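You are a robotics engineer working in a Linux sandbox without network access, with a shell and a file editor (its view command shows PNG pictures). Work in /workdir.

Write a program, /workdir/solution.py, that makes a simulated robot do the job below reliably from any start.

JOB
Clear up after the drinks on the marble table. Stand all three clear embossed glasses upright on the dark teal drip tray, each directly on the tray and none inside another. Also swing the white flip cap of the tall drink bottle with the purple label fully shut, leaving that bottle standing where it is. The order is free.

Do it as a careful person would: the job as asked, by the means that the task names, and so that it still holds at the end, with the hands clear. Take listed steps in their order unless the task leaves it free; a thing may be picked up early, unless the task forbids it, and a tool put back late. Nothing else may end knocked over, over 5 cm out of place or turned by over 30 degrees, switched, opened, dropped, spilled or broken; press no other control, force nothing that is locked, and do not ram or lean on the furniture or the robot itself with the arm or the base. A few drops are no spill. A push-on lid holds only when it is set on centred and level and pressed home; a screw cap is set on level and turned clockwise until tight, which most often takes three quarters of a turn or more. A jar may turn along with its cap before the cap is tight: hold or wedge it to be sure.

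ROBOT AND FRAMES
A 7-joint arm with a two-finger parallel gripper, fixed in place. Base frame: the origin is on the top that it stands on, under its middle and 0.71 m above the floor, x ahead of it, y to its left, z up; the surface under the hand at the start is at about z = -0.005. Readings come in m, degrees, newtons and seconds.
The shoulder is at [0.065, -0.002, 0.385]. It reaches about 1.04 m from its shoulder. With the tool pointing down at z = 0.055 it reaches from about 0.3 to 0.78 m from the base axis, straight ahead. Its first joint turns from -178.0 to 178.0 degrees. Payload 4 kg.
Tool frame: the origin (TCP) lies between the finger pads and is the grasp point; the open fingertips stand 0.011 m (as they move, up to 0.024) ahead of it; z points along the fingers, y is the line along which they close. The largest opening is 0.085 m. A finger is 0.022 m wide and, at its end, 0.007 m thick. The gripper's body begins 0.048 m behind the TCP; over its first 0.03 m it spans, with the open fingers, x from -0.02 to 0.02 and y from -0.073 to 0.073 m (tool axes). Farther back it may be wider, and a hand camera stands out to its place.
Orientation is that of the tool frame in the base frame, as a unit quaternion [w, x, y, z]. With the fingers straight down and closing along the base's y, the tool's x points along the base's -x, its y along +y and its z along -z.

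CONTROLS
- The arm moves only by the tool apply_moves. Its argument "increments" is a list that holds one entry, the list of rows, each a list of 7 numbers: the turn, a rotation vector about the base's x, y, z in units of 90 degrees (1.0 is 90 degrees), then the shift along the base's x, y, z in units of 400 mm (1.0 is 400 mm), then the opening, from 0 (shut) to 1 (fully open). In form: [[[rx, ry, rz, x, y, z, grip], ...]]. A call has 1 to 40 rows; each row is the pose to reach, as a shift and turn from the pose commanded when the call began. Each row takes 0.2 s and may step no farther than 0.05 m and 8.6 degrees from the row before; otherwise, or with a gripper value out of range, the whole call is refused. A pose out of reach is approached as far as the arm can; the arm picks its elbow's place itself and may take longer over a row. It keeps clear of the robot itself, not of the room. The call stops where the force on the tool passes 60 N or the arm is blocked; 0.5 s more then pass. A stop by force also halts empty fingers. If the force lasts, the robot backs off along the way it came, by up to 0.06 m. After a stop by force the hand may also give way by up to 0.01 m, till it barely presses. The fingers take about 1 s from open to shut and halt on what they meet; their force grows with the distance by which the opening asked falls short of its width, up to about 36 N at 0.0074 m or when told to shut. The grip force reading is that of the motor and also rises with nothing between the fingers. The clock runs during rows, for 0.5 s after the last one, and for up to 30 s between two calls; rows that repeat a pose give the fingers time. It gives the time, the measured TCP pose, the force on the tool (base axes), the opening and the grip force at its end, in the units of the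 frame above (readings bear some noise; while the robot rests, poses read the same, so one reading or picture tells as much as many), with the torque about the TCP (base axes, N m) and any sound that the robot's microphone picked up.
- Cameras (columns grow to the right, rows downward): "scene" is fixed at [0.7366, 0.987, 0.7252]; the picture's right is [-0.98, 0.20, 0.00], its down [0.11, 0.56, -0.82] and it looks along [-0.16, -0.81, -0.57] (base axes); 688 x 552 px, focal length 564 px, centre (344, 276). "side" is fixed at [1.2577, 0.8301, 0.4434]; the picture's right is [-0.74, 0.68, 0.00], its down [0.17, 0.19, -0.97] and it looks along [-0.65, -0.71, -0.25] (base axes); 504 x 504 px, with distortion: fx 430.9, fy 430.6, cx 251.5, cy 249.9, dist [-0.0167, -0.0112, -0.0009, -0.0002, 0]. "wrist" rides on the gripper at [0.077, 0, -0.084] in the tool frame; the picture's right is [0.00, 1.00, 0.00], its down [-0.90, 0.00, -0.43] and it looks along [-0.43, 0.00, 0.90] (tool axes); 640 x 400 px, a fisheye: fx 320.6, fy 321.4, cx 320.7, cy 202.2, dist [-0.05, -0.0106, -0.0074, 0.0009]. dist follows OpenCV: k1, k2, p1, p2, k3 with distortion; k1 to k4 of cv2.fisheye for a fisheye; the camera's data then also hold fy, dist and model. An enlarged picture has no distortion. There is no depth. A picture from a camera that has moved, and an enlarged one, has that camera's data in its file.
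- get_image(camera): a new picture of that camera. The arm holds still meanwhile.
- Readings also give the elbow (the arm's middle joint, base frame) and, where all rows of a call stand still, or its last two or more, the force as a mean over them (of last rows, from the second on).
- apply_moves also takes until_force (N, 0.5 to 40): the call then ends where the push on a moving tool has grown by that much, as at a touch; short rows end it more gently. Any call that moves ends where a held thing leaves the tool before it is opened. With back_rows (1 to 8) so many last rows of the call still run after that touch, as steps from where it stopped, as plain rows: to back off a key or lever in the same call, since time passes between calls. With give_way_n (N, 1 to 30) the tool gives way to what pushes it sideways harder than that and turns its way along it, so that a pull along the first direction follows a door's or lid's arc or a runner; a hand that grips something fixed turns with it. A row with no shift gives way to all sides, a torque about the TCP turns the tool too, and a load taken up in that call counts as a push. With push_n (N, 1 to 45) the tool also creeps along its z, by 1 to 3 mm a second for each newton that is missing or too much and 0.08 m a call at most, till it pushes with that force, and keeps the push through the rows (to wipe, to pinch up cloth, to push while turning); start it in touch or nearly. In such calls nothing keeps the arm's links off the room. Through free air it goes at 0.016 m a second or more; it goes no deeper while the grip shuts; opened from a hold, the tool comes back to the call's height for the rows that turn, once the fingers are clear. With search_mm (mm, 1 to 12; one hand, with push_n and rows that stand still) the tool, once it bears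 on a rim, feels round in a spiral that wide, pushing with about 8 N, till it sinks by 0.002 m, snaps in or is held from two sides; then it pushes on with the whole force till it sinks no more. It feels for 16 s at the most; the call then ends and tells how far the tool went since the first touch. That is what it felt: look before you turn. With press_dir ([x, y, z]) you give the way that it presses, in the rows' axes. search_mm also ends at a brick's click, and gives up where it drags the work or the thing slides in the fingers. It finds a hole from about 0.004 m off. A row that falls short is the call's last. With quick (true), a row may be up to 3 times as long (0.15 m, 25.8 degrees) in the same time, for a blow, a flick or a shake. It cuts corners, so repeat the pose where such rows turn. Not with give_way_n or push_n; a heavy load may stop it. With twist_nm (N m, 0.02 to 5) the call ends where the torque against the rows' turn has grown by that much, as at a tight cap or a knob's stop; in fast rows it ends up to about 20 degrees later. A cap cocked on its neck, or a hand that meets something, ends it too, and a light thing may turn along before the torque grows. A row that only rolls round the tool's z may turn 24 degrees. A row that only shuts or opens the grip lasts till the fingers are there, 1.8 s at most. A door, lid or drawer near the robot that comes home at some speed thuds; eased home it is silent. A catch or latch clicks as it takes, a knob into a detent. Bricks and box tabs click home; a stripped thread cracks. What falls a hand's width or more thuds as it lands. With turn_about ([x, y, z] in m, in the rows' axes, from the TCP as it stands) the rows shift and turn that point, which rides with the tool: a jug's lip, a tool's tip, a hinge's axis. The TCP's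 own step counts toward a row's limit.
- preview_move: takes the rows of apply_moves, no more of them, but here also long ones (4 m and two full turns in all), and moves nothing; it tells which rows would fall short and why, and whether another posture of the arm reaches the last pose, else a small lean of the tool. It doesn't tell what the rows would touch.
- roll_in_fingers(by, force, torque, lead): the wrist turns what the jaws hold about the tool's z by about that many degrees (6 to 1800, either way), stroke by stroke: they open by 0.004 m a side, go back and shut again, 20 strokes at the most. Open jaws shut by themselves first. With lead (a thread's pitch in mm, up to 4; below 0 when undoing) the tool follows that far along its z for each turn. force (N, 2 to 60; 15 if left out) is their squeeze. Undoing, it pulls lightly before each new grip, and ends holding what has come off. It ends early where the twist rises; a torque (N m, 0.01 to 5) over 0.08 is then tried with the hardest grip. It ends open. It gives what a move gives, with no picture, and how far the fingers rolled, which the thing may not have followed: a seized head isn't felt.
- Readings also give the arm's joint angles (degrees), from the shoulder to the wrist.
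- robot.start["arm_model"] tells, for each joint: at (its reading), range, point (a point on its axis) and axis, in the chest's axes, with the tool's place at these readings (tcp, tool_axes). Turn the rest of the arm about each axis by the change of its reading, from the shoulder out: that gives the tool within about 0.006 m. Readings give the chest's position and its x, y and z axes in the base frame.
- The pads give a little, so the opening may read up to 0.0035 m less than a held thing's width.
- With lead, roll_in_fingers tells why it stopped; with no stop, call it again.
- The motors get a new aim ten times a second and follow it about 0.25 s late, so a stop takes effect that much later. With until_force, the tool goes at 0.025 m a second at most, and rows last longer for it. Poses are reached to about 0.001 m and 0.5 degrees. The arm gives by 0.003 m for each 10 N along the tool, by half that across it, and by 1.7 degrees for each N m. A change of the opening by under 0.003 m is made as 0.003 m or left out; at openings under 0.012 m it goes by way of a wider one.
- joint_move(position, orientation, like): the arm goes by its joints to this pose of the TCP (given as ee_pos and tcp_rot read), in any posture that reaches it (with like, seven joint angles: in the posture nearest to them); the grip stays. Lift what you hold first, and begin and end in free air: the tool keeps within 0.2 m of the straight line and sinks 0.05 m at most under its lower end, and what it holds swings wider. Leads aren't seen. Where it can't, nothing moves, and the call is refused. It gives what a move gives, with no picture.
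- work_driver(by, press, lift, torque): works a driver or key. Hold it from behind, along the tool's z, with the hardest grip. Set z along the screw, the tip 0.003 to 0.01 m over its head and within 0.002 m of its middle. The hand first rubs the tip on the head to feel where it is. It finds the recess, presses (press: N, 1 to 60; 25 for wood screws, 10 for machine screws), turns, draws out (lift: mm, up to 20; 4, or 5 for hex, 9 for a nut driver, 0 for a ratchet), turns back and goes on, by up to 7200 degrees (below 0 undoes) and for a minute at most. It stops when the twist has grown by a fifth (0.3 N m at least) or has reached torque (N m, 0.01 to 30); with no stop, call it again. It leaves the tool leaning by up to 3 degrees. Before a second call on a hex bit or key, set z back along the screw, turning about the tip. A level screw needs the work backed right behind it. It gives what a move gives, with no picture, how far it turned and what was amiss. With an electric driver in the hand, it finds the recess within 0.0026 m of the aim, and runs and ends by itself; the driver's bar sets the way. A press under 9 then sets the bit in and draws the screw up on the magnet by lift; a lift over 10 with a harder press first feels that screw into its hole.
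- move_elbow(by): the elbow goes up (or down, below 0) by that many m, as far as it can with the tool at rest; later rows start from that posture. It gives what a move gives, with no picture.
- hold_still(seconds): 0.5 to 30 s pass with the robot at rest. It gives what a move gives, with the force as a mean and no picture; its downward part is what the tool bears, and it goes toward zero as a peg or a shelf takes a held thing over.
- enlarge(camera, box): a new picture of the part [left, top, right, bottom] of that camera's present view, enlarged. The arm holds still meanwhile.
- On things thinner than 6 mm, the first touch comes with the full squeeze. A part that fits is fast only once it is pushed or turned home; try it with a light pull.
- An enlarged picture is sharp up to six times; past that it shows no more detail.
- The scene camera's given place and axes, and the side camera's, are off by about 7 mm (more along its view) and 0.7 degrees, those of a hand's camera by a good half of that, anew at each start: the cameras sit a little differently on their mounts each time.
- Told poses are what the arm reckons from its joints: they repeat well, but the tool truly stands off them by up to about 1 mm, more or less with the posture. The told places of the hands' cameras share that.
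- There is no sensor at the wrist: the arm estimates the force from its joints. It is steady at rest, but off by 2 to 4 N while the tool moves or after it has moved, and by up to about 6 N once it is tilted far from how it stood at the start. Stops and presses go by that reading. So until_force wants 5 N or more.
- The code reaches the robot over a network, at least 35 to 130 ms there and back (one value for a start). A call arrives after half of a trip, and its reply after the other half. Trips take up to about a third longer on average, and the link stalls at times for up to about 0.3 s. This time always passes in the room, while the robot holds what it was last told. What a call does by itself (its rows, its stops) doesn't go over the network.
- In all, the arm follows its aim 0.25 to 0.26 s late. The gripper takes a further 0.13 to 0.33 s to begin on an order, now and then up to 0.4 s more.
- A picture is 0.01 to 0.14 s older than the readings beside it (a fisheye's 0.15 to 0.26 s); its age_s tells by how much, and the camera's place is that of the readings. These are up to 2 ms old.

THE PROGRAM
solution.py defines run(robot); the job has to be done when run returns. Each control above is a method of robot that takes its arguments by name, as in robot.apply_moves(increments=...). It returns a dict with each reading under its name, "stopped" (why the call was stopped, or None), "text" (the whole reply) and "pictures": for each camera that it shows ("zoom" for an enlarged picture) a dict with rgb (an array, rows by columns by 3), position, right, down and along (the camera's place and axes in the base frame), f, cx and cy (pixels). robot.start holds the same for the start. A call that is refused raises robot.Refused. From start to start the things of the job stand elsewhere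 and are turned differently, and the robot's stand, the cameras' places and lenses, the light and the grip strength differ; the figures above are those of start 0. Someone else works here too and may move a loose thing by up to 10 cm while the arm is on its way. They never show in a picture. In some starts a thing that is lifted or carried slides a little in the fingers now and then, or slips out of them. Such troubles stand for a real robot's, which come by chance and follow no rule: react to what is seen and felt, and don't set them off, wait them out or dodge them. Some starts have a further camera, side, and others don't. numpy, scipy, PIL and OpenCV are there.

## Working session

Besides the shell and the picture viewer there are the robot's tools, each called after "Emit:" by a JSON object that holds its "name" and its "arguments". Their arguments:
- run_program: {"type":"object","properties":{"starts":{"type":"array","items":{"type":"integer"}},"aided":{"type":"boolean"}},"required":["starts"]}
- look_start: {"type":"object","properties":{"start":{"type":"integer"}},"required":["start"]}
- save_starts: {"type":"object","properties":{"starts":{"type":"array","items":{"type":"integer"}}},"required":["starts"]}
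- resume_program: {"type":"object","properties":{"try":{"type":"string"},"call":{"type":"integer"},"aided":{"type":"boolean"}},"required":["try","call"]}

Start 0 reads:
time_s: 0.0
ee_pos: [0.2399, 0.3922, 0.391]
tcp_rot: [0.0, 0.0, 1.0, 0.0]
wrist_force: [0.0, 0.0, 0.0]
torque: [0.0, 0.0, 0.0]
finger_gap: 0.0852
grip_force: 0.1
joint angles: [64.6, 17.9, -0.8, 87.8, 0.2, 74.3, 114.6]
elbow: [0.12, 0.1141, 0.7849]
chest position: [0.0001, 0.0, 0.3847]
chest axes: [[1.0, 0.0, 0.0], [0.0, 1.0, 0.0], [0.0, 0.0, 1.0]]
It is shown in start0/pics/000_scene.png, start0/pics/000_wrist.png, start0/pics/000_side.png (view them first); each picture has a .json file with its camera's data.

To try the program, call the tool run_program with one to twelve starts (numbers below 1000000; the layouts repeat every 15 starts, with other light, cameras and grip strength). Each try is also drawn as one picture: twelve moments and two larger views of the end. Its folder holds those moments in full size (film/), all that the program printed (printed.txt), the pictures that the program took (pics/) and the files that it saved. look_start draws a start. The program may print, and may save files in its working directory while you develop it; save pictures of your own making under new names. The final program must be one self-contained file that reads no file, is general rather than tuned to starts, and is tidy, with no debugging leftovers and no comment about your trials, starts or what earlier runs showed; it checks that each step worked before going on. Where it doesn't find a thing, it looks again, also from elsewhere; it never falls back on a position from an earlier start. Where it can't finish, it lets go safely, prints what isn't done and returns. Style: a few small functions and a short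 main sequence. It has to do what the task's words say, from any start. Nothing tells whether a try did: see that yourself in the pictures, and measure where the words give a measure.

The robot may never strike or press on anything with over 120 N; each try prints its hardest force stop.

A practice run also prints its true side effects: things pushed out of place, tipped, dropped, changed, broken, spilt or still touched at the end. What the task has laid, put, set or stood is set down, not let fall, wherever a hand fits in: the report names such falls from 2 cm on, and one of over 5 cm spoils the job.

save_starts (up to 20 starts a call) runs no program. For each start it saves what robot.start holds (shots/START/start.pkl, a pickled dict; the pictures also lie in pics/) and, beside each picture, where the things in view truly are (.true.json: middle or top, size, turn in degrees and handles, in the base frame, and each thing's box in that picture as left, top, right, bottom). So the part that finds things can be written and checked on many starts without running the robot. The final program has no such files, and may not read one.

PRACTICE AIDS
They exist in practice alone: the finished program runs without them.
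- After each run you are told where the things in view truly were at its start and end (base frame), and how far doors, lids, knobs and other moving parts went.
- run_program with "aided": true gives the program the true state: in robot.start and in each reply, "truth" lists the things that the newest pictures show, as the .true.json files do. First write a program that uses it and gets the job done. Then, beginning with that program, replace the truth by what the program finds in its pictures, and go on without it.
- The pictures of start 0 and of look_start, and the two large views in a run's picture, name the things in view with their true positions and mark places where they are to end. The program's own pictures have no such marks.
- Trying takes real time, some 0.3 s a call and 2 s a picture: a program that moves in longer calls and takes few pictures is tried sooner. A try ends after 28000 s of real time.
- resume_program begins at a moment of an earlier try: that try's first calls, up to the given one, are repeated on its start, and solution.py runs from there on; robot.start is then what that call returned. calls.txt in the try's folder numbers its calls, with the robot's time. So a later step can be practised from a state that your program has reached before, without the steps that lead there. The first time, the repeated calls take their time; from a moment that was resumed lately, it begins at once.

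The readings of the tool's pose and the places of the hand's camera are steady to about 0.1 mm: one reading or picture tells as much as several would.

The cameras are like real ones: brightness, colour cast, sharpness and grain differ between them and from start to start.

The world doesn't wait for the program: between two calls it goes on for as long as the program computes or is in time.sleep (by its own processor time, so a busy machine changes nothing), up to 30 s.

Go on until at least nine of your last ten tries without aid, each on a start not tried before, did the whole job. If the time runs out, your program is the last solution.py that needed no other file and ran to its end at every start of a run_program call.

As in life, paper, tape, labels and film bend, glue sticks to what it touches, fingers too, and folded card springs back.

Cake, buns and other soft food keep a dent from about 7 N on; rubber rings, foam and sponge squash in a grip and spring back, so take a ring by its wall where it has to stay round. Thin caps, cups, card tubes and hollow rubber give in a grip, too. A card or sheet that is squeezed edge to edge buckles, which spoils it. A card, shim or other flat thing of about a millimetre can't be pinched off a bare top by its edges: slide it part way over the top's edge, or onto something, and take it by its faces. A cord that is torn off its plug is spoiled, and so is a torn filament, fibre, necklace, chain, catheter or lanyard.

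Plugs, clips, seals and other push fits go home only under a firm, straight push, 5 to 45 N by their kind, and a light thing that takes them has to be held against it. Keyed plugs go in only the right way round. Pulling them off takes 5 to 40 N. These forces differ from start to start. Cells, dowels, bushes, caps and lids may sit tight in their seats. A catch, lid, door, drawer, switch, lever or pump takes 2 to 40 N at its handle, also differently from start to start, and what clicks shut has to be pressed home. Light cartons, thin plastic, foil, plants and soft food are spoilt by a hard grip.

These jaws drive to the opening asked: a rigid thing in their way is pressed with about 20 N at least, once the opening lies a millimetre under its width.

```bash
cd /workdir; ls -laR . | head -50; for f in start0/pics/*.json; do echo $f; cat $f; echo; done; nproc; free -g; python3 -c "import cv2, scipy, numpy; print(cv2.__version__, scipy.__version__, numpy.__version__)"; pip list 2>/dev/null
```

```text
.:
total 16
drwxr-xr-x  4 agent agent 4096 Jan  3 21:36 .
drwxr-xr-x 22 root  root  4096 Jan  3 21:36 ..
drwxr-xr-x  2 agent agent 4096 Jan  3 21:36 pics
drwxr-xr-x  3 agent agent 4096 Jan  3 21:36 start0

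./pics:
total 8
drwxr-xr-x 2 agent agent 4096 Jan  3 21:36 .
drwxr-xr-x 4 agent agent 4096 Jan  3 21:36 ..

./start0:
total 12
drwxr-xr-x 3 agent agent 4096 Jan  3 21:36 .
drwxr-xr-x 4 agent agent 4096 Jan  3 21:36 ..
drwxr-xr-x 2 agent agent 4096 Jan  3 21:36 pics

./start0/pics:
total 1120
drwxr-xr-x 2 agent agent   4096 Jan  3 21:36 .
drwxr-xr-x 3 agent agent   4096 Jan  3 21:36 ..
-rw-r--r-- 1 agent agent    193 Jan  1  1970 000_scene.json
-rw-r--r-- 1 agent agent 481102 Jan  1  1970 000_scene.png
-rw-r--r-- 1 agent agent    278 Jan  1  1970 000_side.json
-rw-r--r-- 1 agent agent 323097 Jan  1  1970 000_side.png
-rw-r--r-- 1 agent agent    272 Jan  1  1970 000_wrist.json
-rw-r--r-- 1 agent agent 316074 Jan  1  1970 000_wrist.png
start0/pics/000_scene.json
{"position": [0.7366, 0.987, 0.7252], "right": [-0.9798, 0.2, 0.0], "down": [0.1137, 0.557, -0.8227], "along": [-0.1645, -0.8061, -0.5685], "f": 564.2, "cx": 344.0, "cy": 276.0, "age_s": 0.089}
start0/pics/000_side.json
{"position": [1.2577, 0.8301, 0.4434], "right": [-0.7377, 0.6751, 0.0], "down": [0.1694, 0.1851, -0.968], "along": [-0.6535, -0.7141, -0.2509], "f": 430.9, "cx": 251.5, "cy": 249.9, "fy": 430.6, "dist": [-0.0167, -0.0112, -0.0009, -0.0002, 0], "model": "radial", "age_s": 0.114}
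start0/pics/000_wrist.json
{"position": [0.1624, 0.3914, 0.4766], "right": [-0.0004, 1.0, 0.0013], "down": [0.9022, -0.0002, 0.4314], "along": [0.4314, 0.0012, -0.9022], "f": 320.6, "cx": 320.7, "cy": 202.2, "fy": 321.4, "dist": [-0.05, -0.0106, -0.0074, 0.0009], "model": "fisheye", "age_s": 0.219}
2
               total        used        free      shared  buff/cache   available
Mem:               3           0           3           0           0           3
Swap:              0           0           0
4.12.0 1.16.1 2.3.5
```

View /workdir/start0/pics/000_scene.png

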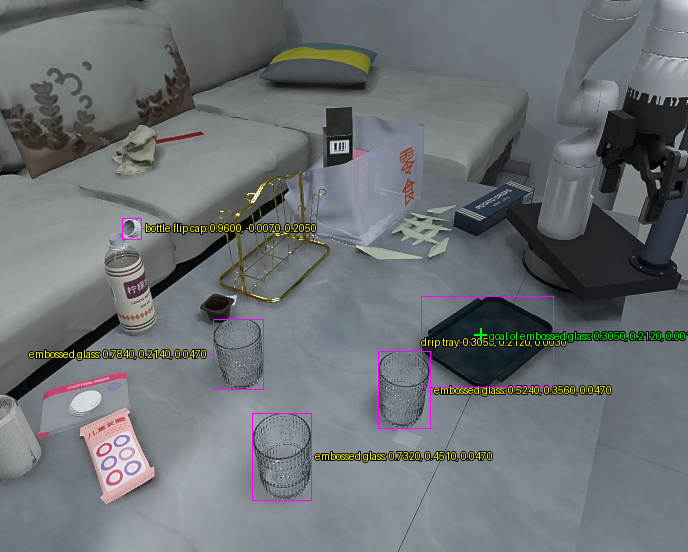

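View /workdir/start0/pics/000_wrist.png

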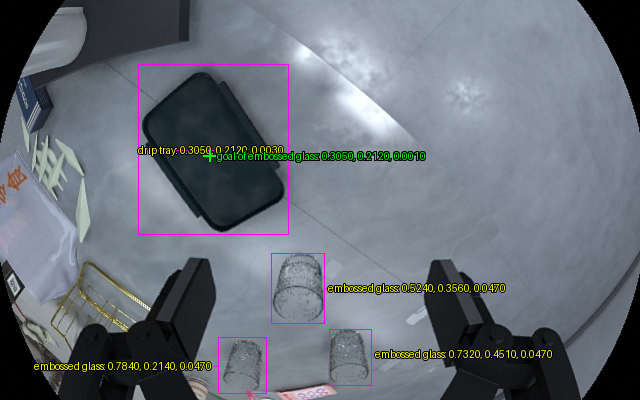

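View /workdir/start0/pics/000_side.png

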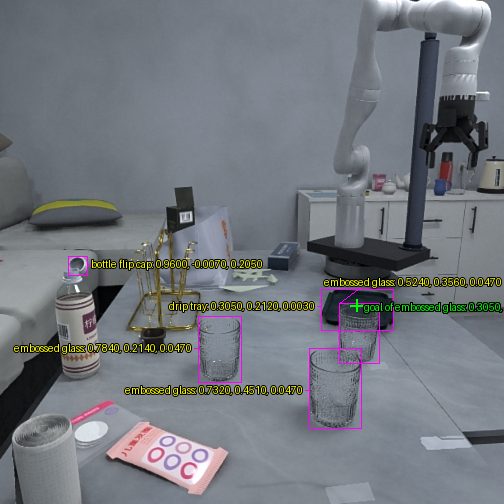

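Emit:
{"name": "save_starts", "arguments": {"starts": [0,1,2,3,4,5,6,7,8,9,10,11,12,13,14,15,16,17,18,19]}}

```text
shots/0: start.pkl, pics/000_scene.true.json, pics/000_wrist.true.json, pics/000_side.true.json
shots/1: start.pkl, pics/000_scene.true.json, pics/000_wrist.true.json, pics/000_side.true.json
shots/2: start.pkl, pics/000_scene.true.json, pics/000_wrist.true.json, pics/000_side.true.json
shots/3: start.pkl, pics/000_scene.true.json, pics/000_wrist.true.json, pics/000_side.true.json
shots/4: start.pkl, pics/000_scene.true.json, pics/000_wrist.true.json, pics/000_side.true.json
shots/5: start.pkl, pics/000_scene.true.json, pics/000_wrist.true.json, pics/000_side.true.json
shots/6: start.pkl, pics/000_scene.true.json, pics/000_wrist.true.json, pics/000_side.true.json
shots/7: start.pkl, pics/000_scene.true.json, pics/000_wrist.true.json, pics/000_side.true.json
shots/8: start.pkl, pics/000_scene.true.json, pics/000_wrist.true.json, pics/000_side.true.json
shots/9: start.pkl, pics/000_scene.true.json, pics/000_wrist.true.json, pics/000_side.true.json
shots/10: start.pkl, pics/000_scene.true.json, pics/000_wrist.true.json, pics/000_side.true.json
shots/11: start.pkl, pics/000_scene.true.json, pics/000_wrist.true.json, pics/000_side.true.json
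shots/12: start.pkl, pics/000_scene.true.json, pics/000_wrist.true.json, pics/000_side.true.json
shots/13: start.pkl, pics/000_scene.true.json, pics/000_wrist.true.json, pics/000_side.true.json
shots/14: start.pkl, pics/000_scene.true.json, pics/000_wrist.true.json, pics/000_side.true.json
shots/15: start.pkl, pics/000_scene.true.json, pics/000_wrist.true.json, pics/000_side.true.json
shots/16: start.pkl, pics/000_scene.true.json, pics/000_wrist.true.json, pics/000_side.true.json
shots/17: start.pkl, pics/000_scene.true.json, pics/000_wrist.true.json, pics/000_side.true.json
shots/18: start.pkl, pics/000_scene.true.json, pics/000_wrist.true.json, pics/000_side.true.json
shots/19: start.pkl, pics/000_scene.true.json, pics/000_wrist.true.json, pics/000_side.true.json
```

```bash
cd /workdir; mkdir -p dev; cat > dev/common.py <<'E'
import pickle, json, numpy as np, cv2, os
def load(s):
    d=pickle.load(open(f'/workdir/shots/{s}/start.pkl','rb'))
    return d
def truth(s):
    out={}
    for c in ['scene','wrist','side']:
        p=f'/workdir/shots/{s}/pics/000_{c}.true.json'
        if os.path.exists(p):
            for t in json.load(open(p))['things']:
                out.setdefault((t['name'],tuple(t['centre'])),t)
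    return list(out.values())
E
cd dev; python3 -c "
from common import *
for s in range(20):
    d=load(s); print('---',s,d['ee_pos'],d['tcp_rot'],d['chest position'],d['arm_model']['point'][1], list(d['pictures']),d['pictures']['scene']['position'],d['pictures']['scene']['along'],d['pictures']['scene']['f'], d['pictures']['wrist']['f'], d['pictures']['wrist'].get('model'))
    for t in truth(s):
        t.pop('box',None)
        print('   ',list(t.values()), round(float(np.hypot(t['centre'][0]-.06,t['centre'][1])),3))
"
python3 -c "
from common import *
for c in ['scene','wrist','side']:
  for k in range(2):
    ims=[cv2.putText(load(s)['pictures'][c]['rgb'][:,:,::-1].copy(),str(s),(10,30),0,1,(0,0,255),2) for s in range(k*9,k*9+9)]
    ims=[cv2.resize(i,ims[0].shape[1::-1]) for i in ims]
    cv2.imwrite(f'm_{c}{k}.jpg',np.vstack([np.hstack(ims[i*3:i*3+3]) for i in range(3)]))
"
```

```text
--- 0 [0.2399, 0.3922, 0.391] [0.0, 0.0, 1.0, 0.0] [0.0001, 0.0, 0.3847] [0.0649, -0.0023, 0.0] ['scene', 'wrist', 'side'] [0.7366 0.987  0.7252] [-0.1645 -0.8061 -0.5685] 564.2 320.6 fisheye
    ['embossed glass', [0.524, 0.356, 0.047], [0.083, 0.083, 0.104], -83.0, 0, [-0.005, 0.099]] 0.585
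    ['drip tray', [0.305, 0.212, 0.003], [0.249, 0.179, 0.015], -149.0, 0, [-0.005, 0.01]] 0.324
    ['embossed glass', [0.732, 0.451, 0.047], [0.083, 0.083, 0.104], -131.0, 0, [-0.005, 0.099]] 0.809
    ['embossed glass', [0.784, 0.214, 0.047], [0.083, 0.083, 0.104], -89.0, 0, [-0.005, 0.099]] 0.755
    ['bottle flip cap', [0.96, -0.007, 0.205], 'turns', [0.78, -0.63, 0.0], [0.973, 0.009, 0.196], 128.0, [0.0, 150.0]] 0.9
--- 1 [0.4896, 0.2357, 0.4366] [0.0, 0.0, 1.0, 0.0] [-0.0001, -0.0001, 0.3849] [0.0612, -0.0052, 0.0] ['scene', 'wrist', 'side'] [ 0.3382 -0.6385  0.8159] [ 0.2297  0.6779 -0.6983] 507.3 320.6 fisheye
    ['embossed glass', [0.491, 0.221, 0.047], [0.083, 0.083, 0.104], 125.0, 0, [-0.005, 0.099]] 0.484
    ['drip tray', [0.373, 0.021, 0.002], [0.249, 0.179, 0.015], 80.0, 0, [-0.005, 0.01]] 0.314
    ['embossed glass', [0.737, 0.028, 0.047], [0.083, 0.083, 0.104], -153.0, 0, [-0.005, 0.099]] 0.678
    ['embossed glass', [0.718, 0.253, 0.047], [0.083, 0.083, 0.104], 122.0, 0, [-0.005, 0.099]] 0.705
    ['bottle flip cap', [0.907, -0.159, 0.205], 'turns', [0.71, -0.7, 0.0], [0.921, -0.144, 0.195], 128.0, [0.0, 150.0]] 0.862
--- 2 [0.5049, 0.1569, 0.4473] [0.001, 0.0, 1.0, 0.001] [0.0002, -0.0, 0.3847] [0.0595, -0.0053, 0.0] ['scene', 'wrist', 'side'] [0.2031 0.5875 0.9653] [ 0.2867 -0.5229 -0.8027] 491.0 320.6 fisheye
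    ['embossed glass', [0.57, 0.441, 0.051], [0.083, 0.083, 0.104], 130.0, 0, [-0.001, 0.103]] 0.674
    ['drip tray', [0.332, 0.202, 0.006], [0.249, 0.179, 0.015], 176.0, 0, [-0.001, 0.014]] 0.339
    ['embossed glass', [0.768, 0.217, 0.051], [0.083, 0.083, 0.104], 122.0, 0, [-0.001, 0.103]] 0.741
    ['embossed glass', [0.902, 0.138, 0.051], [0.083, 0.083, 0.104], -122.0, 0, [-0.001, 0.103]] 0.853
    ['bottle flip cap', [0.953, -0.031, 0.209], 'turns', [0.75, -0.66, 0.0], [0.967, -0.015, 0.199], 128.0, [0.0, 150.0]] 0.894
--- 3 [0.4506, -0.0905, 0.4217] [0.001, -0.001, 1.0, 0.0] [0.0, -0.0, 0.3847] [0.0607, -0.0053, 0.0] ['scene', 'wrist', 'side'] [ 1.0563 -0.5548  0.7299] [-0.4413  0.6659 -0.6015] 705.5 320.6 fisheye
    ['embossed glass', [0.649, 0.366, 0.045], [0.083, 0.083, 0.104], 11.0, 0, [-0.007, 0.097]] 0.693
    ['drip tray', [0.507, -0.009, 0.0], [0.249, 0.179, 0.015], -127.0, 0, [-0.007, 0.008]] 0.447
    ['embossed glass', [0.661, 0.158, 0.045], [0.083, 0.083, 0.104], 151.0, 0, [-0.007, 0.097]] 0.621
    ['embossed glass', [0.815, 0.211, 0.045], [0.083, 0.083, 0.104], 112.0, 0, [-0.007, 0.097]] 0.784
    ['bottle flip cap', [0.958, -0.119, 0.203], 'turns', [0.7, -0.72, 0.0], [0.973, -0.105, 0.193], 128.0, [0.0, 150.0]] 0.906
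    ['tea box flap', [0.465, -0.374, 0.271], 'turns', [-0.99, 0.14, 0.0], [0.466, -0.368, 0.238], 79.9, [0.0, 160.0]] 0.551
    ['folded paper', [0.4, -0.184, -0.001], [[0.469, -0.226, 0.009], [0.473, -0.22, 0.009], [0.329, -0.143, -0.007], [0.326, -0.148, -0.007]], 0.01, [[0.326, -0.148, -0.007], [0.407, -0.218, -0.007], [0.432, -0.173, -0.007], [0.329, -0.143, -0.007]], 1.0] 0.387
    ['glass rack', [0.672, -0.218, 0.107], [0.262, 0.171, 0.229], -136.0, 0, [-0.007, 0.222], [[0.672, -0.218, 0.218]]] 0.65
--- 4 [0.4145, -0.1982, 0.397] [0.001, 0.002, 1.0, 0.0] [-0.0001, 0.0001, 0.3848] [0.0595, -0.0053, 0.0] ['scene', 'wrist', 'side'] [ 1.0245 -0.4853  0.7028] [-0.5729  0.5834 -0.5757] 758.3 320.6 fisheye
    ['embossed glass', [0.327, 0.296, 0.052], [0.083, 0.083, 0.104], -142.0, 0, [0.0, 0.104]] 0.399
    ['drip tray', [0.379, 0.112, 0.007], [0.249, 0.179, 0.015], 50.0, 0, [0.0, 0.015]] 0.338
    ['embossed glass', [0.649, 0.08, 0.052], [0.083, 0.083, 0.104], -30.0, 0, [0.0, 0.104]] 0.594
    ['embossed glass', [0.559, 0.237, 0.052], [0.083, 0.083, 0.104], -142.0, 0, [0.0, 0.104]] 0.552
    ['bottle flip cap', [0.828, -0.116, 0.21], 'turns', [0.78, -0.62, 0.0], [0.841, -0.1, 0.2], 128.0, [0.0, 150.0]] 0.777
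    ['tea box flap', [0.37, -0.431, 0.278], 'turns', [-1.0, 0.01, 0.0], [0.371, -0.426, 0.245], 79.9, [0.0, 160.0]] 0.531
    ['glass rack', [0.556, -0.25, 0.114], [0.262, 0.171, 0.229], -129.0, 0, [0.0, 0.229], [[0.556, -0.25, 0.225]]] 0.555
    ['tall tea box', [0.371, -0.459, 0.123], [0.066, 0.066, 0.243], -91.0, 0, [0.001, 0.245]] 0.554
    ['folded paper', [0.282, -0.252, 0.006], [[0.356, -0.284, 0.015], [0.359, -0.278, 0.015], [0.207, -0.219, 0.0], [0.205, -0.225, 0.0]], 0.017, [[0.205, -0.225, 0.0], [0.294, -0.284, 0.0], [0.313, -0.236, 0.0], [0.207, -0.219, 0.0]], 1.0] 0.336
    ['shopping bag', [0.313, -0.481, 0.079], [[0.513, -0.444, 0.084], [0.335, -0.286, 0.007], [0.119, -0.522, 0.044], [0.282, -0.67, 0.002]], 0.216] 0.543
--- 5 [0.4842, 0.2236, 0.3683] [0.0, 0.0, 1.0, 0.0] [-0.0001, 0.0001, 0.3848] [0.0607, -0.0053, 0.0] ['scene', 'wrist', 'side'] [1.063  0.7554 0.7314] [-0.7268 -0.3212 -0.6071] 699.6 320.6 fisheye
    ['embossed glass', [0.175, 0.648, 0.049], [0.083, 0.083, 0.104], 143.0, 0, [-0.003, 0.101]] 0.658
    ['drip tray', [0.149, 0.351, 0.005], [0.249, 0.179, 0.015], 1.0, 0, [-0.003, 0.012]] 0.362
    ['embossed glass', [0.331, 0.64, 0.049], [0.083, 0.083, 0.104], -57.0, 0, [-0.003, 0.101]] 0.695
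    ['embossed glass', [0.52, 0.542, 0.049], [0.083, 0.083, 0.104], -80.0, 0, [-0.003, 0.101]] 0.711
    ['bottle flip cap', [0.748, 0.542, 0.207], 'turns', [1.0, 0.01, 0.0], [0.748, 0.563, 0.198], 128.0, [0.0, 150.0]] 0.876
    ['tea box flap', [0.59, 0.01, 0.275], 'turns', [-0.78, -0.62, 0.0], [0.587, 0.014, 0.243], 79.9, [0.0, 160.0]] 0.53
    ['glass rack', [0.621, 0.268, 0.112], [0.262, 0.171, 0.229], -90.0, 0, [-0.003, 0.226], [[0.621, 0.268, 0.222]]] 0.622
    ['tall tea box', [0.608, -0.012, 0.12], [0.066, 0.066, 0.243], -52.0, 0, [-0.002, 0.242]] 0.548
    ['folded paper', [0.409, 0.094, 0.003], [[0.487, 0.115, 0.013], [0.485, 0.122, 0.013], [0.33, 0.072, -0.003], [0.332, 0.066, -0.003]], 0.015, [[0.332, 0.066, -0.003], [0.438, 0.076, -0.003], [0.423, 0.126, -0.003], [0.33, 0.072, -0.003]], 1.0] 0.361
    ['shopping bag', [0.577, -0.065, 0.076], [[0.709, 0.09, 0.081], [0.471, 0.101, 0.004], [0.452, -0.219, 0.041], [0.671, -0.231, -0.001]], 0.213] 0.521
    ['folded paper', [0.373, -0.016, 0.005], [[0.434, -0.024, 0.009], [0.313, -0.002, 0.002], [0.312, -0.008, 0.003], [0.432, -0.031, 0.01]], 0.011, [[0.312, -0.008, 0.003], [0.4, -0.04, 0.002], [0.407, -0.005, 0.0], [0.313, -0.002, 0.002]], 1.0] 0.313
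--- 6 [0.5099, 0.071, 0.38] [0.0, 0.001, 1.0, 0.0] [-0.0001, 0.0002, 0.3849] [0.0578, -0.0049, 0.0] ['scene', 'wrist', 'side'] [ 1.324  -0.3124  0.7473] [-0.6446  0.5029 -0.5758] 758.3 320.6 fisheye
    ['embossed glass', [0.675, 0.226, 0.043], [0.083, 0.083, 0.104], 5.0, 0, [-0.009, 0.095]] 0.655
    ['drip tray', [0.356, 0.178, -0.002], [0.249, 0.179, 0.015], -128.0, 0, [-0.009, 0.006]] 0.345
    ['embossed glass', [0.702, 0.382, 0.043], [0.083, 0.083, 0.104], 126.0, 0, [-0.009, 0.095]] 0.747
    ['embossed glass', [0.811, 0.493, 0.043], [0.083, 0.083, 0.104], -72.0, 0, [-0.009, 0.095]] 0.898
    ['bottle flip cap', [0.96, -0.022, 0.201], 'turns', [0.79, -0.62, 0.0], [0.973, -0.006, 0.191], 128.0, [0.0, 150.0]] 0.9
    ['tea box flap', [0.504, -0.339, 0.269], 'turns', [-1.0, 0.0, 0.0], [0.505, -0.334, 0.236], 79.9, [0.0, 160.0]] 0.559
    ['glass rack', [0.69, -0.157, 0.105], [0.262, 0.171, 0.229], -128.0, 0, [-0.009, 0.22], [[0.69, -0.157, 0.216]]] 0.649
--- 7 [0.4533, 0.3005, 0.4081] [0.0, 0.0, 1.0, 0.001] [0.0, 0.0, 0.3848] [0.0628, -0.0046, 0.0] ['scene', 'wrist', 'side'] [ 1.0851 -0.2367  0.7891] [-0.7356  0.2357 -0.6351] 697.7 320.6 fisheye
    ['embossed glass', [0.22, 0.265, 0.046], [0.083, 0.083, 0.104], -56.0, 0, [-0.006, 0.098]] 0.31
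    ['drip tray', [0.167, -0.288, 0.001], [0.249, 0.179, 0.015], 158.0, 0, [-0.006, 0.009]] 0.307
    ['embossed glass', [0.442, 0.122, 0.046], [0.083, 0.083, 0.104], 21.0, 0, [-0.006, 0.098]] 0.401
    ['embossed glass', [0.361, 0.281, 0.046], [0.083, 0.083, 0.104], -43.0, 0, [-0.006, 0.098]] 0.412
    ['bottle flip cap', [0.757, 0.051, 0.204], 'turns', [1.0, 0.02, 0.0], [0.756, 0.072, 0.194], 128.0, [0.0, 150.0]] 0.699
    ['hair tie packet', [0.549, 0.344, 0.001], [[0.639, 0.338, 0.0], [0.494, 0.415, -0.005], [0.459, 0.35, 0.006], [0.603, 0.272, 0.005]], 0.012] 0.598
    ['tissue roll', [0.678, 0.429, 0.051], [0.065, 0.065, 0.115], -89.0, 0, [-0.006, 0.109]] 0.752
    ['tissue sheet', [0.689, 0.416, 0.048], [[0.714, 0.43, -0.006], [0.706, 0.462, 0.021], [0.647, 0.415, 0.102], [0.67, 0.393, -0.006]], 0.102, [[0.703, 0.461, -0.006], [0.7, 0.461, 0.101], [0.647, 0.415, 0.102], [0.648, 0.415, -0.006]], 0.06] 0.754
    ['tissue sheet', [0.678, 0.443, 0.048], [[0.708, 0.416, -0.004], [0.699, 0.456, 0.102], [0.655, 0.453, 0.102], [0.646, 0.416, 0.102]], 0.104, [[0.648, 0.416, -0.006], [0.646, 0.416, 0.102], [0.709, 0.419, 0.104], [0.708, 0.416, -0.004]], 0.06] 0.76
--- 8 [0.3945, 0.2364, 0.4291] [-0.001, 0.001, 1.0, -0.001] [0.0002, -0.0001, 0.3847] [0.0616, -0.0051, 0.0] ['scene', 'wrist', 'side'] [ 1.0561 -0.2723  1.0054] [-0.4091  0.3618 -0.8377] 544.1 320.6 fisheye
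    ['embossed glass', [0.575, 0.249, 0.046], [0.083, 0.083, 0.104], 68.0, 0, [-0.007, 0.098]] 0.572
    ['drip tray', [0.346, 0.167, 0.001], [0.249, 0.179, 0.015], -140.0, 0, [-0.007, 0.009]] 0.331
    ['embossed glass', [0.879, 0.023, 0.046], [0.083, 0.083, 0.104], -42.0, 0, [-0.007, 0.098]] 0.819
    ['embossed glass', [0.868, 0.193, 0.046], [0.083, 0.083, 0.104], -26.0, 0, [-0.007, 0.098]] 0.831
    ['bottle flip cap', [0.954, -0.151, 0.203], 'turns', [0.66, -0.75, 0.0], [0.969, -0.137, 0.194], 128.0, [0.0, 150.0]] 0.907
--- 9 [0.459, -0.0303, 0.3757] [0.0, 0.0, 1.0, 0.0] [-0.0001, 0.0, 0.3847] [0.0636, -0.004, 0.0] ['scene', 'wrist', 'side'] [0.9393 0.7997 0.7785] [-0.3299 -0.7187 -0.6121] 570.7 320.6 fisheye
    ['embossed glass', [0.621, 0.321, 0.045], [0.083, 0.083, 0.104], -62.0, 0, [-0.007, 0.097]] 0.646
    ['drip tray', [0.325, 0.182, 0.0], [0.249, 0.179, 0.015], 4.0, 0, [-0.007, 0.008]] 0.321
    ['embossed glass', [0.716, 0.033, 0.045], [0.083, 0.083, 0.104], -65.0, 0, [-0.007, 0.097]] 0.657
    ['embossed glass', [0.816, 0.245, 0.045], [0.083, 0.083, 0.104], -142.0, 0, [-0.007, 0.097]] 0.795
    ['bottle flip cap', [0.942, -0.103, 0.203], 'turns', [0.7, -0.72, 0.0], [0.957, -0.089, 0.193], 128.0, [0.0, 150.0]] 0.888
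    ['tea box flap', [0.448, -0.357, 0.271], 'turns', [-0.99, 0.14, 0.0], [0.449, -0.352, 0.238], 79.9, [0.0, 160.0]] 0.527
    ['folded paper', [0.383, -0.168, -0.001], [[0.453, -0.21, 0.009], [0.456, -0.203, 0.009], [0.313, -0.126, -0.007], [0.31, -0.131, -0.007]], 0.01, [[0.31, -0.131, -0.007], [0.391, -0.201, -0.007], [0.416, -0.156, -0.007], [0.313, -0.126, -0.007]], 1.0] 0.364
    ['glass rack', [0.655, -0.201, 0.107], [0.262, 0.171, 0.229], -136.0, 0, [-0.007, 0.222], [[0.655, -0.201, 0.218]]] 0.628
    ['folded paper', [0.257, -0.152, -0.002], [[0.212, -0.197, -0.007], [0.306, -0.112, 0.006], [0.302, -0.108, 0.006], [0.207, -0.192, -0.007]], 0.007, [[0.302, -0.108, 0.006], [0.207, -0.192, -0.007], [0.212, -0.197, -0.007], [0.306, -0.112, 0.006]], 1.0] 0.249
--- 10 [0.4615, -0.2872, 0.3654] [0.0, -0.001, 1.0, -0.001] [-0.0, -0.0, 0.3849] [0.0582, -0.005, 0.0] ['scene', 'wrist', 'side'] [0.8874 0.8466 0.7721] [-0.253  -0.7083 -0.6591] 532.5 320.6 fisheye
    ['embossed glass', [0.663, 0.501, 0.051], [0.083, 0.083, 0.104], 71.0, 0, [-0.001, 0.103]] 0.784
    ['drip tray', [0.348, 0.156, 0.007], [0.249, 0.179, 0.015], 0.0, 0, [-0.001, 0.014]] 0.328
    ['embossed glass', [0.657, 0.162, 0.051], [0.083, 0.083, 0.104], 50.0, 0, [-0.001, 0.103]] 0.619
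    ['embossed glass', [0.806, 0.173, 0.051], [0.083, 0.083, 0.104], 70.0, 0, [-0.001, 0.103]] 0.766
    ['bottle flip cap', [0.948, -0.088, 0.209], 'turns', [0.7, -0.72, 0.0], [0.963, -0.073, 0.2], 128.0, [0.0, 150.0]] 0.892
    ['tea box flap', [0.454, -0.342, 0.277], 'turns', [-0.99, 0.14, 0.0], [0.455, -0.336, 0.245], 79.9, [0.0, 160.0]] 0.522
    ['tall tea box', [0.451, -0.37, 0.122], [0.066, 0.066, 0.243], -98.0, 0, [0.001, 0.244]] 0.538
    ['shopping bag', [0.391, -0.384, 0.078], [[0.594, -0.373, 0.084], [0.437, -0.193, 0.006], [0.193, -0.4, 0.043], [0.335, -0.567, 0.002]], 0.215] 0.507
    ['wafer box', [0.382, -0.429, 0.076], [0.06, 0.05, 0.15], -136.0, 0, [0.001, 0.151]] 0.536
    ['cracker box', [0.336, -0.467, 0.066], [0.04, 0.07, 0.13], -136.0, 1, [0.001, 0.131]] 0.542
    ['glass rack', [0.662, -0.186, 0.114], [0.262, 0.171, 0.229], -136.0, 0, [-0.001, 0.228], [[0.662, -0.186, 0.224]]] 0.63
    ['folded paper', [0.389, -0.152, 0.005], [[0.459, -0.194, 0.015], [0.462, -0.188, 0.015], [0.319, -0.111, 0.0], [0.316, -0.116, -0.001]], 0.017, [[0.316, -0.116, -0.001], [0.397, -0.186, -0.001], [0.422, -0.141, -0.001], [0.319, -0.111, 0.0]], 1.0] 0.362
    ['folded paper', [0.293, -0.272, 0.004], [[0.238, -0.317, 0.0], [0.352, -0.233, 0.01], [0.349, -0.228, 0.01], [0.233, -0.311, 0.0]], 0.011, [[0.349, -0.228, 0.01], [0.233, -0.311, 0.0], [0.238, -0.317, 0.0], [0.352, -0.233, 0.01]], 1.0] 0.358
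    ['folded paper', [0.285, -0.203, 0.007], [[0.321, -0.252, 0.011], [0.254, -0.15, 0.005], [0.249, -0.153, 0.005], [0.315, -0.256, 0.012]], 0.013, [[0.249, -0.153, 0.005], [0.286, -0.239, 0.004], [0.317, -0.219, 0.002], [0.254, -0.15, 0.005]], 1.0] 0.303
    ['folded paper', [0.275, -0.241, 0.002], [[0.336, -0.207, -0.001], [0.333, -0.202, -0.001], [0.213, -0.275, 0.007], [0.217, -0.281, 0.007]], 0.009, [[0.333, -0.202, -0.001], [0.232, -0.247, -0.001], [0.25, -0.276, -0.001], [0.336, -0.207, -0.001]], 1.0] 0.323
    ['folded paper', [0.245, -0.241, 0.01], [[0.295, -0.283, 0.011], [0.2, -0.194, 0.01], [0.196, -0.198, 0.01], [0.29, -0.288, 0.012]], 0.013, [[0.196, -0.198, 0.01], [0.29, -0.288, 0.012], [0.295, -0.283, 0.011], [0.2, -0.194, 0.01]], 1.0] 0.304
--- 11 [0.3479, 0.3721, 0.3529] [0.0, 0.001, 1.0, 0.001] [0.0, -0.0002, 0.3849] [0.064, -0.0036, 0.0] ['scene', 'wrist', 'side'] [ 0.9608 -0.5596  0.7774] [-0.6176  0.5137 -0.5956] 551.5 320.6 fisheye
    ['embossed glass', [0.327, 0.124, 0.046], [0.083, 0.083, 0.104], -68.0, 0, [-0.006, 0.098]] 0.294
    ['drip tray', [0.114, -0.341, 0.001], [0.249, 0.179, 0.015], 73.0, 0, [-0.006, 0.009]] 0.345
    ['embossed glass', [0.512, 0.098, 0.046], [0.083, 0.083, 0.104], 125.0, 0, [-0.006, 0.098]] 0.463
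    ['embossed glass', [0.35, 0.27, 0.046], [0.083, 0.083, 0.104], -115.0, 0, [-0.006, 0.098]] 0.396
    ['bottle flip cap', [0.757, -0.037, 0.204], 'turns', [1.0, -0.04, 0.0], [0.758, -0.016, 0.194], 128.0, [0.0, 150.0]] 0.698
    ['hair tie packet', [0.568, 0.268, 0.002], [[0.657, 0.257, 0.001], [0.518, 0.343, -0.005], [0.479, 0.279, 0.006], [0.617, 0.193, 0.005]], 0.012] 0.574
--- 12 [0.4319, 0.3302, 0.4032] [0.0, 0.0, 1.0, 0.0] [0.0, 0.0, 0.3849] [0.0634, -0.0042, 0.0] ['scene', 'wrist', 'side'] [ 0.3162 -0.6251  0.8136] [ 0.2443  0.7053 -0.6654] 514.3 320.6 fisheye
    ['embossed glass', [0.587, 0.01, 0.046], [0.083, 0.083, 0.104], -150.0, 0, [-0.007, 0.098]] 0.527
    ['drip tray', [0.354, 0.139, 0.001], [0.249, 0.179, 0.015], -98.0, 0, [-0.007, 0.009]] 0.325
    ['embossed glass', [0.744, -0.075, 0.046], [0.083, 0.083, 0.104], -60.0, 0, [-0.007, 0.098]] 0.688
    ['embossed glass', [0.636, 0.288, 0.046], [0.083, 0.083, 0.104], 15.0, 0, [-0.007, 0.098]] 0.644
    ['bottle flip cap', [0.81, -0.236, 0.203], 'turns', [0.7, -0.72, 0.0], [0.825, -0.222, 0.194], 128.0, [0.0, 150.0]] 0.786
--- 13 [0.2378, 0.3935, 0.3538] [0.0, 0.0, 1.0, 0.0] [0.0, -0.0001, 0.3848] [0.0647, -0.0026, 0.0] ['scene', 'wrist', 'side'] [1.122  0.5076 0.7514] [-0.7895 -0.0498 -0.6117] 758.3 320.6 fisheye
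    ['embossed glass', [0.113, 0.786, 0.051], [0.083, 0.083, 0.104], 126.0, 0, [-0.001, 0.103]] 0.788
    ['drip tray', [0.213, 0.266, 0.006], [0.249, 0.179, 0.015], -86.0, 0, [-0.001, 0.014]] 0.307
    ['embossed glass', [0.416, 0.523, 0.051], [0.083, 0.083, 0.104], 96.0, 0, [-0.001, 0.103]] 0.633
    ['embossed glass', [0.305, 0.5, 0.051], [0.083, 0.083, 0.104], -112.0, 0, [-0.001, 0.103]] 0.557
    ['bottle flip cap', [0.712, 0.565, 0.209], 'turns', [1.0, 0.05, 0.0], [0.711, 0.586, 0.199], 128.0, [0.0, 150.0]] 0.863
--- 14 [0.5164, -0.0827, 0.3731] [0.001, 0.0, 1.0, -0.001] [0.0001, -0.0, 0.3849] [0.0619, -0.005, 0.0] ['scene', 'wrist', 'side'] [-0.1882 -0.7838  0.721 ] [ 0.5056  0.6755 -0.5368] 609.4 320.6 fisheye
    ['embossed glass', [0.114, -0.255, 0.052], [0.083, 0.083, 0.104], -81.0, 0, [0.0, 0.104]] 0.261
    ['drip tray', [0.471, -0.408, 0.007], [0.249, 0.179, 0.015], -33.0, 0, [0.0, 0.015]] 0.579
    ['embossed glass', [0.247, -0.307, 0.052], [0.083, 0.083, 0.104], 106.0, 0, [0.0, 0.104]] 0.359
    ['embossed glass', [0.359, -0.093, 0.052], [0.083, 0.083, 0.104], -70.0, 0, [0.0, 0.104]] 0.313
    ['bottle flip cap', [0.673, 0.001, 0.21], 'turns', [0.77, 0.64, 0.0], [0.66, 0.017, 0.2], 128.0, [0.0, 150.0]] 0.613
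    ['drink bottle', [0.647, 0.033, 0.106], [0.069, 0.069, 0.213], -50.0, 0, [0.0, 0.213]] 0.588
    ['empty cake cup', [0.611, -0.125, 0.018], [0.056, 0.056, 0.036], -45.0, 0, [0.0, 0.036]] 0.565
    ['desiccant sachet', [0.658, -0.15, 0.004], [[0.682, -0.138, 0.004], [0.65, -0.125, 0.004], [0.635, -0.163, 0.004], [0.666, -0.176, 0.004]], 0.007] 0.617
    ['cotton pad', [0.456, 0.14, 0.01], [0.05, 0.05, 0.004], -94.0, 1, [0.008, 0.013]] 0.42
    ['cotton pad bag', [0.457, 0.142, 0.008], [[0.507, 0.21, 0.006], [0.403, 0.216, 0.008], [0.398, 0.072, 0.018], [0.502, 0.069, 0.009]], 0.018] 0.422
    ['cotton pad', [0.456, 0.142, 0.007], [0.05, 0.05, 0.004], -94.0, 1, [0.005, 0.009]] 0.421
    ['cotton pad', [0.456, 0.146, 0.003], [0.05, 0.05, 0.004], -94.0, 1, [0.001, 0.005]] 0.422
    ['glass rack', [0.748, -0.292, 0.114], [0.262, 0.171, 0.229], -50.0, 0, [0.0, 0.229], [[0.748, -0.292, 0.225]]] 0.747
--- 15 [0.4962, 0.1842, 0.4584] [-0.001, 0.001, 1.0, 0.0] [0.0, 0.0001, 0.385] [0.0599, -0.0054, 0.0] ['scene', 'wrist', 'side'] [0.2743 0.8081 0.8893] [ 0.1972 -0.6807 -0.7055] 579.8 320.6 fisheye
    ['embossed glass', [0.524, 0.355, 0.047], [0.083, 0.083, 0.104], -83.0, 0, [-0.005, 0.099]] 0.584
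    ['drip tray', [0.305, 0.212, 0.003], [0.249, 0.179, 0.015], -149.0, 0, [-0.005, 0.01]] 0.324
    ['embossed glass', [0.732, 0.45, 0.047], [0.083, 0.083, 0.104], -131.0, 0, [-0.005, 0.099]] 0.809
    ['embossed glass', [0.784, 0.214, 0.047], [0.083, 0.083, 0.104], -89.0, 0, [-0.005, 0.099]] 0.755
    ['bottle flip cap', [0.96, -0.007, 0.205], 'turns', [0.77, -0.63, 0.0], [0.973, 0.009, 0.195], 128.0, [0.0, 150.0]] 0.9
--- 16 [0.5094, 0.1896, 0.3628] [0.0, 0.0, 1.0, 0.0] [0.0001, -0.0002, 0.3849] [0.06, -0.0054, 0.0] ['scene', 'wrist', 'side'] [ 0.1005 -0.5566  0.7606] [ 0.4681  0.6187 -0.6309] 561.8 320.6 fisheye
    ['embossed glass', [0.491, 0.221, 0.05], [0.083, 0.083, 0.104], 125.0, 0, [-0.002, 0.102]] 0.484
    ['drip tray', [0.373, 0.021, 0.005], [0.249, 0.179, 0.015], 80.0, 0, [-0.002, 0.013]] 0.314
    ['embossed glass', [0.737, 0.028, 0.05], [0.083, 0.083, 0.104], -153.0, 0, [-0.002, 0.102]] 0.678
    ['embossed glass', [0.718, 0.253, 0.05], [0.083, 0.083, 0.104], 122.0, 0, [-0.002, 0.102]] 0.705
    ['bottle flip cap', [0.907, -0.159, 0.208], 'turns', [0.71, -0.7, 0.0], [0.921, -0.144, 0.198], 128.0, [0.0, 150.0]] 0.862
--- 17 [0.3859, 0.2497, 0.4412] [0.001, 0.001, 1.0, -0.001] [-0.0001, -0.0, 0.3848] [0.0619, -0.005, 0.0] ['scene', 'wrist', 'side'] [ 1.211  -0.2331  0.8245] [-0.6257  0.3998 -0.6699] 604.9 320.6 fisheye
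    ['embossed glass', [0.57, 0.441, 0.046], [0.083, 0.083, 0.104], 130.0, 0, [-0.006, 0.098]] 0.674
    ['drip tray', [0.332, 0.202, 0.001], [0.249, 0.179, 0.015], 176.0, 0, [-0.006, 0.009]] 0.339
    ['embossed glass', [0.768, 0.217, 0.046], [0.083, 0.083, 0.104], 122.0, 0, [-0.006, 0.098]] 0.741
    ['embossed glass', [0.902, 0.138, 0.046], [0.083, 0.083, 0.104], -122.0, 0, [-0.006, 0.098]] 0.853
    ['bottle flip cap', [0.953, -0.031, 0.204], 'turns', [0.75, -0.66, 0.0], [0.967, -0.015, 0.194], 128.0, [0.0, 150.0]] 0.894
--- 18 [0.4373, -0.1421, 0.41] [0.0, -0.001, 1.0, 0.0] [-0.0, 0.0001, 0.3847] [0.0602, -0.0054, 0.0] ['scene', 'wrist', 'side'] [0.7899 0.7199 0.8038] [-0.1339 -0.6916 -0.7097] 553.9 320.6 fisheye
    ['embossed glass', [0.649, 0.366, 0.052], [0.083, 0.083, 0.104], 11.0, 0, [0.0, 0.104]] 0.693
    ['drip tray', [0.507, -0.009, 0.007], [0.249, 0.179, 0.015], -127.0, 0, [0.0, 0.015]] 0.447
    ['embossed glass', [0.661, 0.158, 0.052], [0.083, 0.083, 0.104], 151.0, 0, [0.0, 0.104]] 0.621
    ['embossed glass', [0.815, 0.211, 0.052], [0.083, 0.083, 0.104], 112.0, 0, [0.0, 0.104]] 0.784
    ['bottle flip cap', [0.958, -0.119, 0.21], 'turns', [0.7, -0.72, 0.0], [0.973, -0.105, 0.2], 128.0, [0.0, 150.0]] 0.906
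    ['tea box flap', [0.465, -0.374, 0.278], 'turns', [-0.99, 0.14, 0.0], [0.466, -0.368, 0.245], 79.9, [0.0, 160.0]] 0.551
    ['tall tea box', [0.461, -0.402, 0.123], [0.066, 0.066, 0.243], -98.0, 0, [0.001, 0.245]] 0.568
    ['folded paper', [0.4, -0.184, 0.006], [[0.469, -0.226, 0.016], [0.473, -0.22, 0.016], [0.329, -0.143, 0.0], [0.326, -0.148, 0.0]], 0.017, [[0.326, -0.148, 0.0], [0.407, -0.218, 0.0], [0.432, -0.173, 0.0], [0.329, -0.143, 0.0]], 1.0] 0.387
    ['glass rack', [0.672, -0.218, 0.114], [0.262, 0.171, 0.229], -136.0, 0, [0.0, 0.229], [[0.672, -0.218, 0.225]]] 0.65
    ['shopping bag', [0.402, -0.416, 0.079], [[0.605, -0.404, 0.084], [0.448, -0.225, 0.007], [0.203, -0.433, 0.044], [0.346, -0.599, 0.002]], 0.216] 0.539
    ['folded paper', [0.295, -0.235, 0.007], [[0.332, -0.284, 0.012], [0.264, -0.182, 0.005], [0.26, -0.185, 0.005], [0.326, -0.288, 0.012]], 0.014, [[0.26, -0.185, 0.005], [0.297, -0.271, 0.005], [0.327, -0.251, 0.003], [0.264, -0.182, 0.005]], 1.0] 0.332
    ['folded paper', [0.274, -0.169, 0.005], [[0.229, -0.214, 0.0], [0.323, -0.129, 0.013], [0.319, -0.125, 0.013], [0.224, -0.209, 0.0]], 0.014, [[0.319, -0.125, 0.013], [0.224, -0.209, 0.0], [0.229, -0.214, 0.0], [0.323, -0.129, 0.013]], 1.0] 0.273
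--- 19 [0.3981, 0.1891, 0.3813] [0.0, 0.0, 1.0, 0.0] [0.0001, 0.0001, 0.3849] [0.0601, -0.0054, 0.0] ['scene', 'wrist', 'side'] [0.7589 1.116  0.9269] [-0.2285 -0.8035 -0.5497] 758.3 320.6 fisheye
    ['embossed glass', [0.327, 0.296, 0.051], [0.083, 0.083, 0.104], -142.0, 0, [-0.001, 0.103]] 0.399
    ['drip tray', [0.379, 0.112, 0.007], [0.249, 0.179, 0.015], 50.0, 0, [-0.001, 0.014]] 0.338
    ['embossed glass', [0.649, 0.08, 0.051], [0.083, 0.083, 0.104], -30.0, 0, [-0.001, 0.103]] 0.594
    ['embossed glass', [0.559, 0.237, 0.051], [0.083, 0.083, 0.104], -142.0, 0, [-0.001, 0.103]] 0.552
    ['bottle flip cap', [0.828, -0.116, 0.209], 'turns', [0.78, -0.62, 0.0], [0.841, -0.1, 0.199], 128.0, [0.0, 150.0]] 0.777
```

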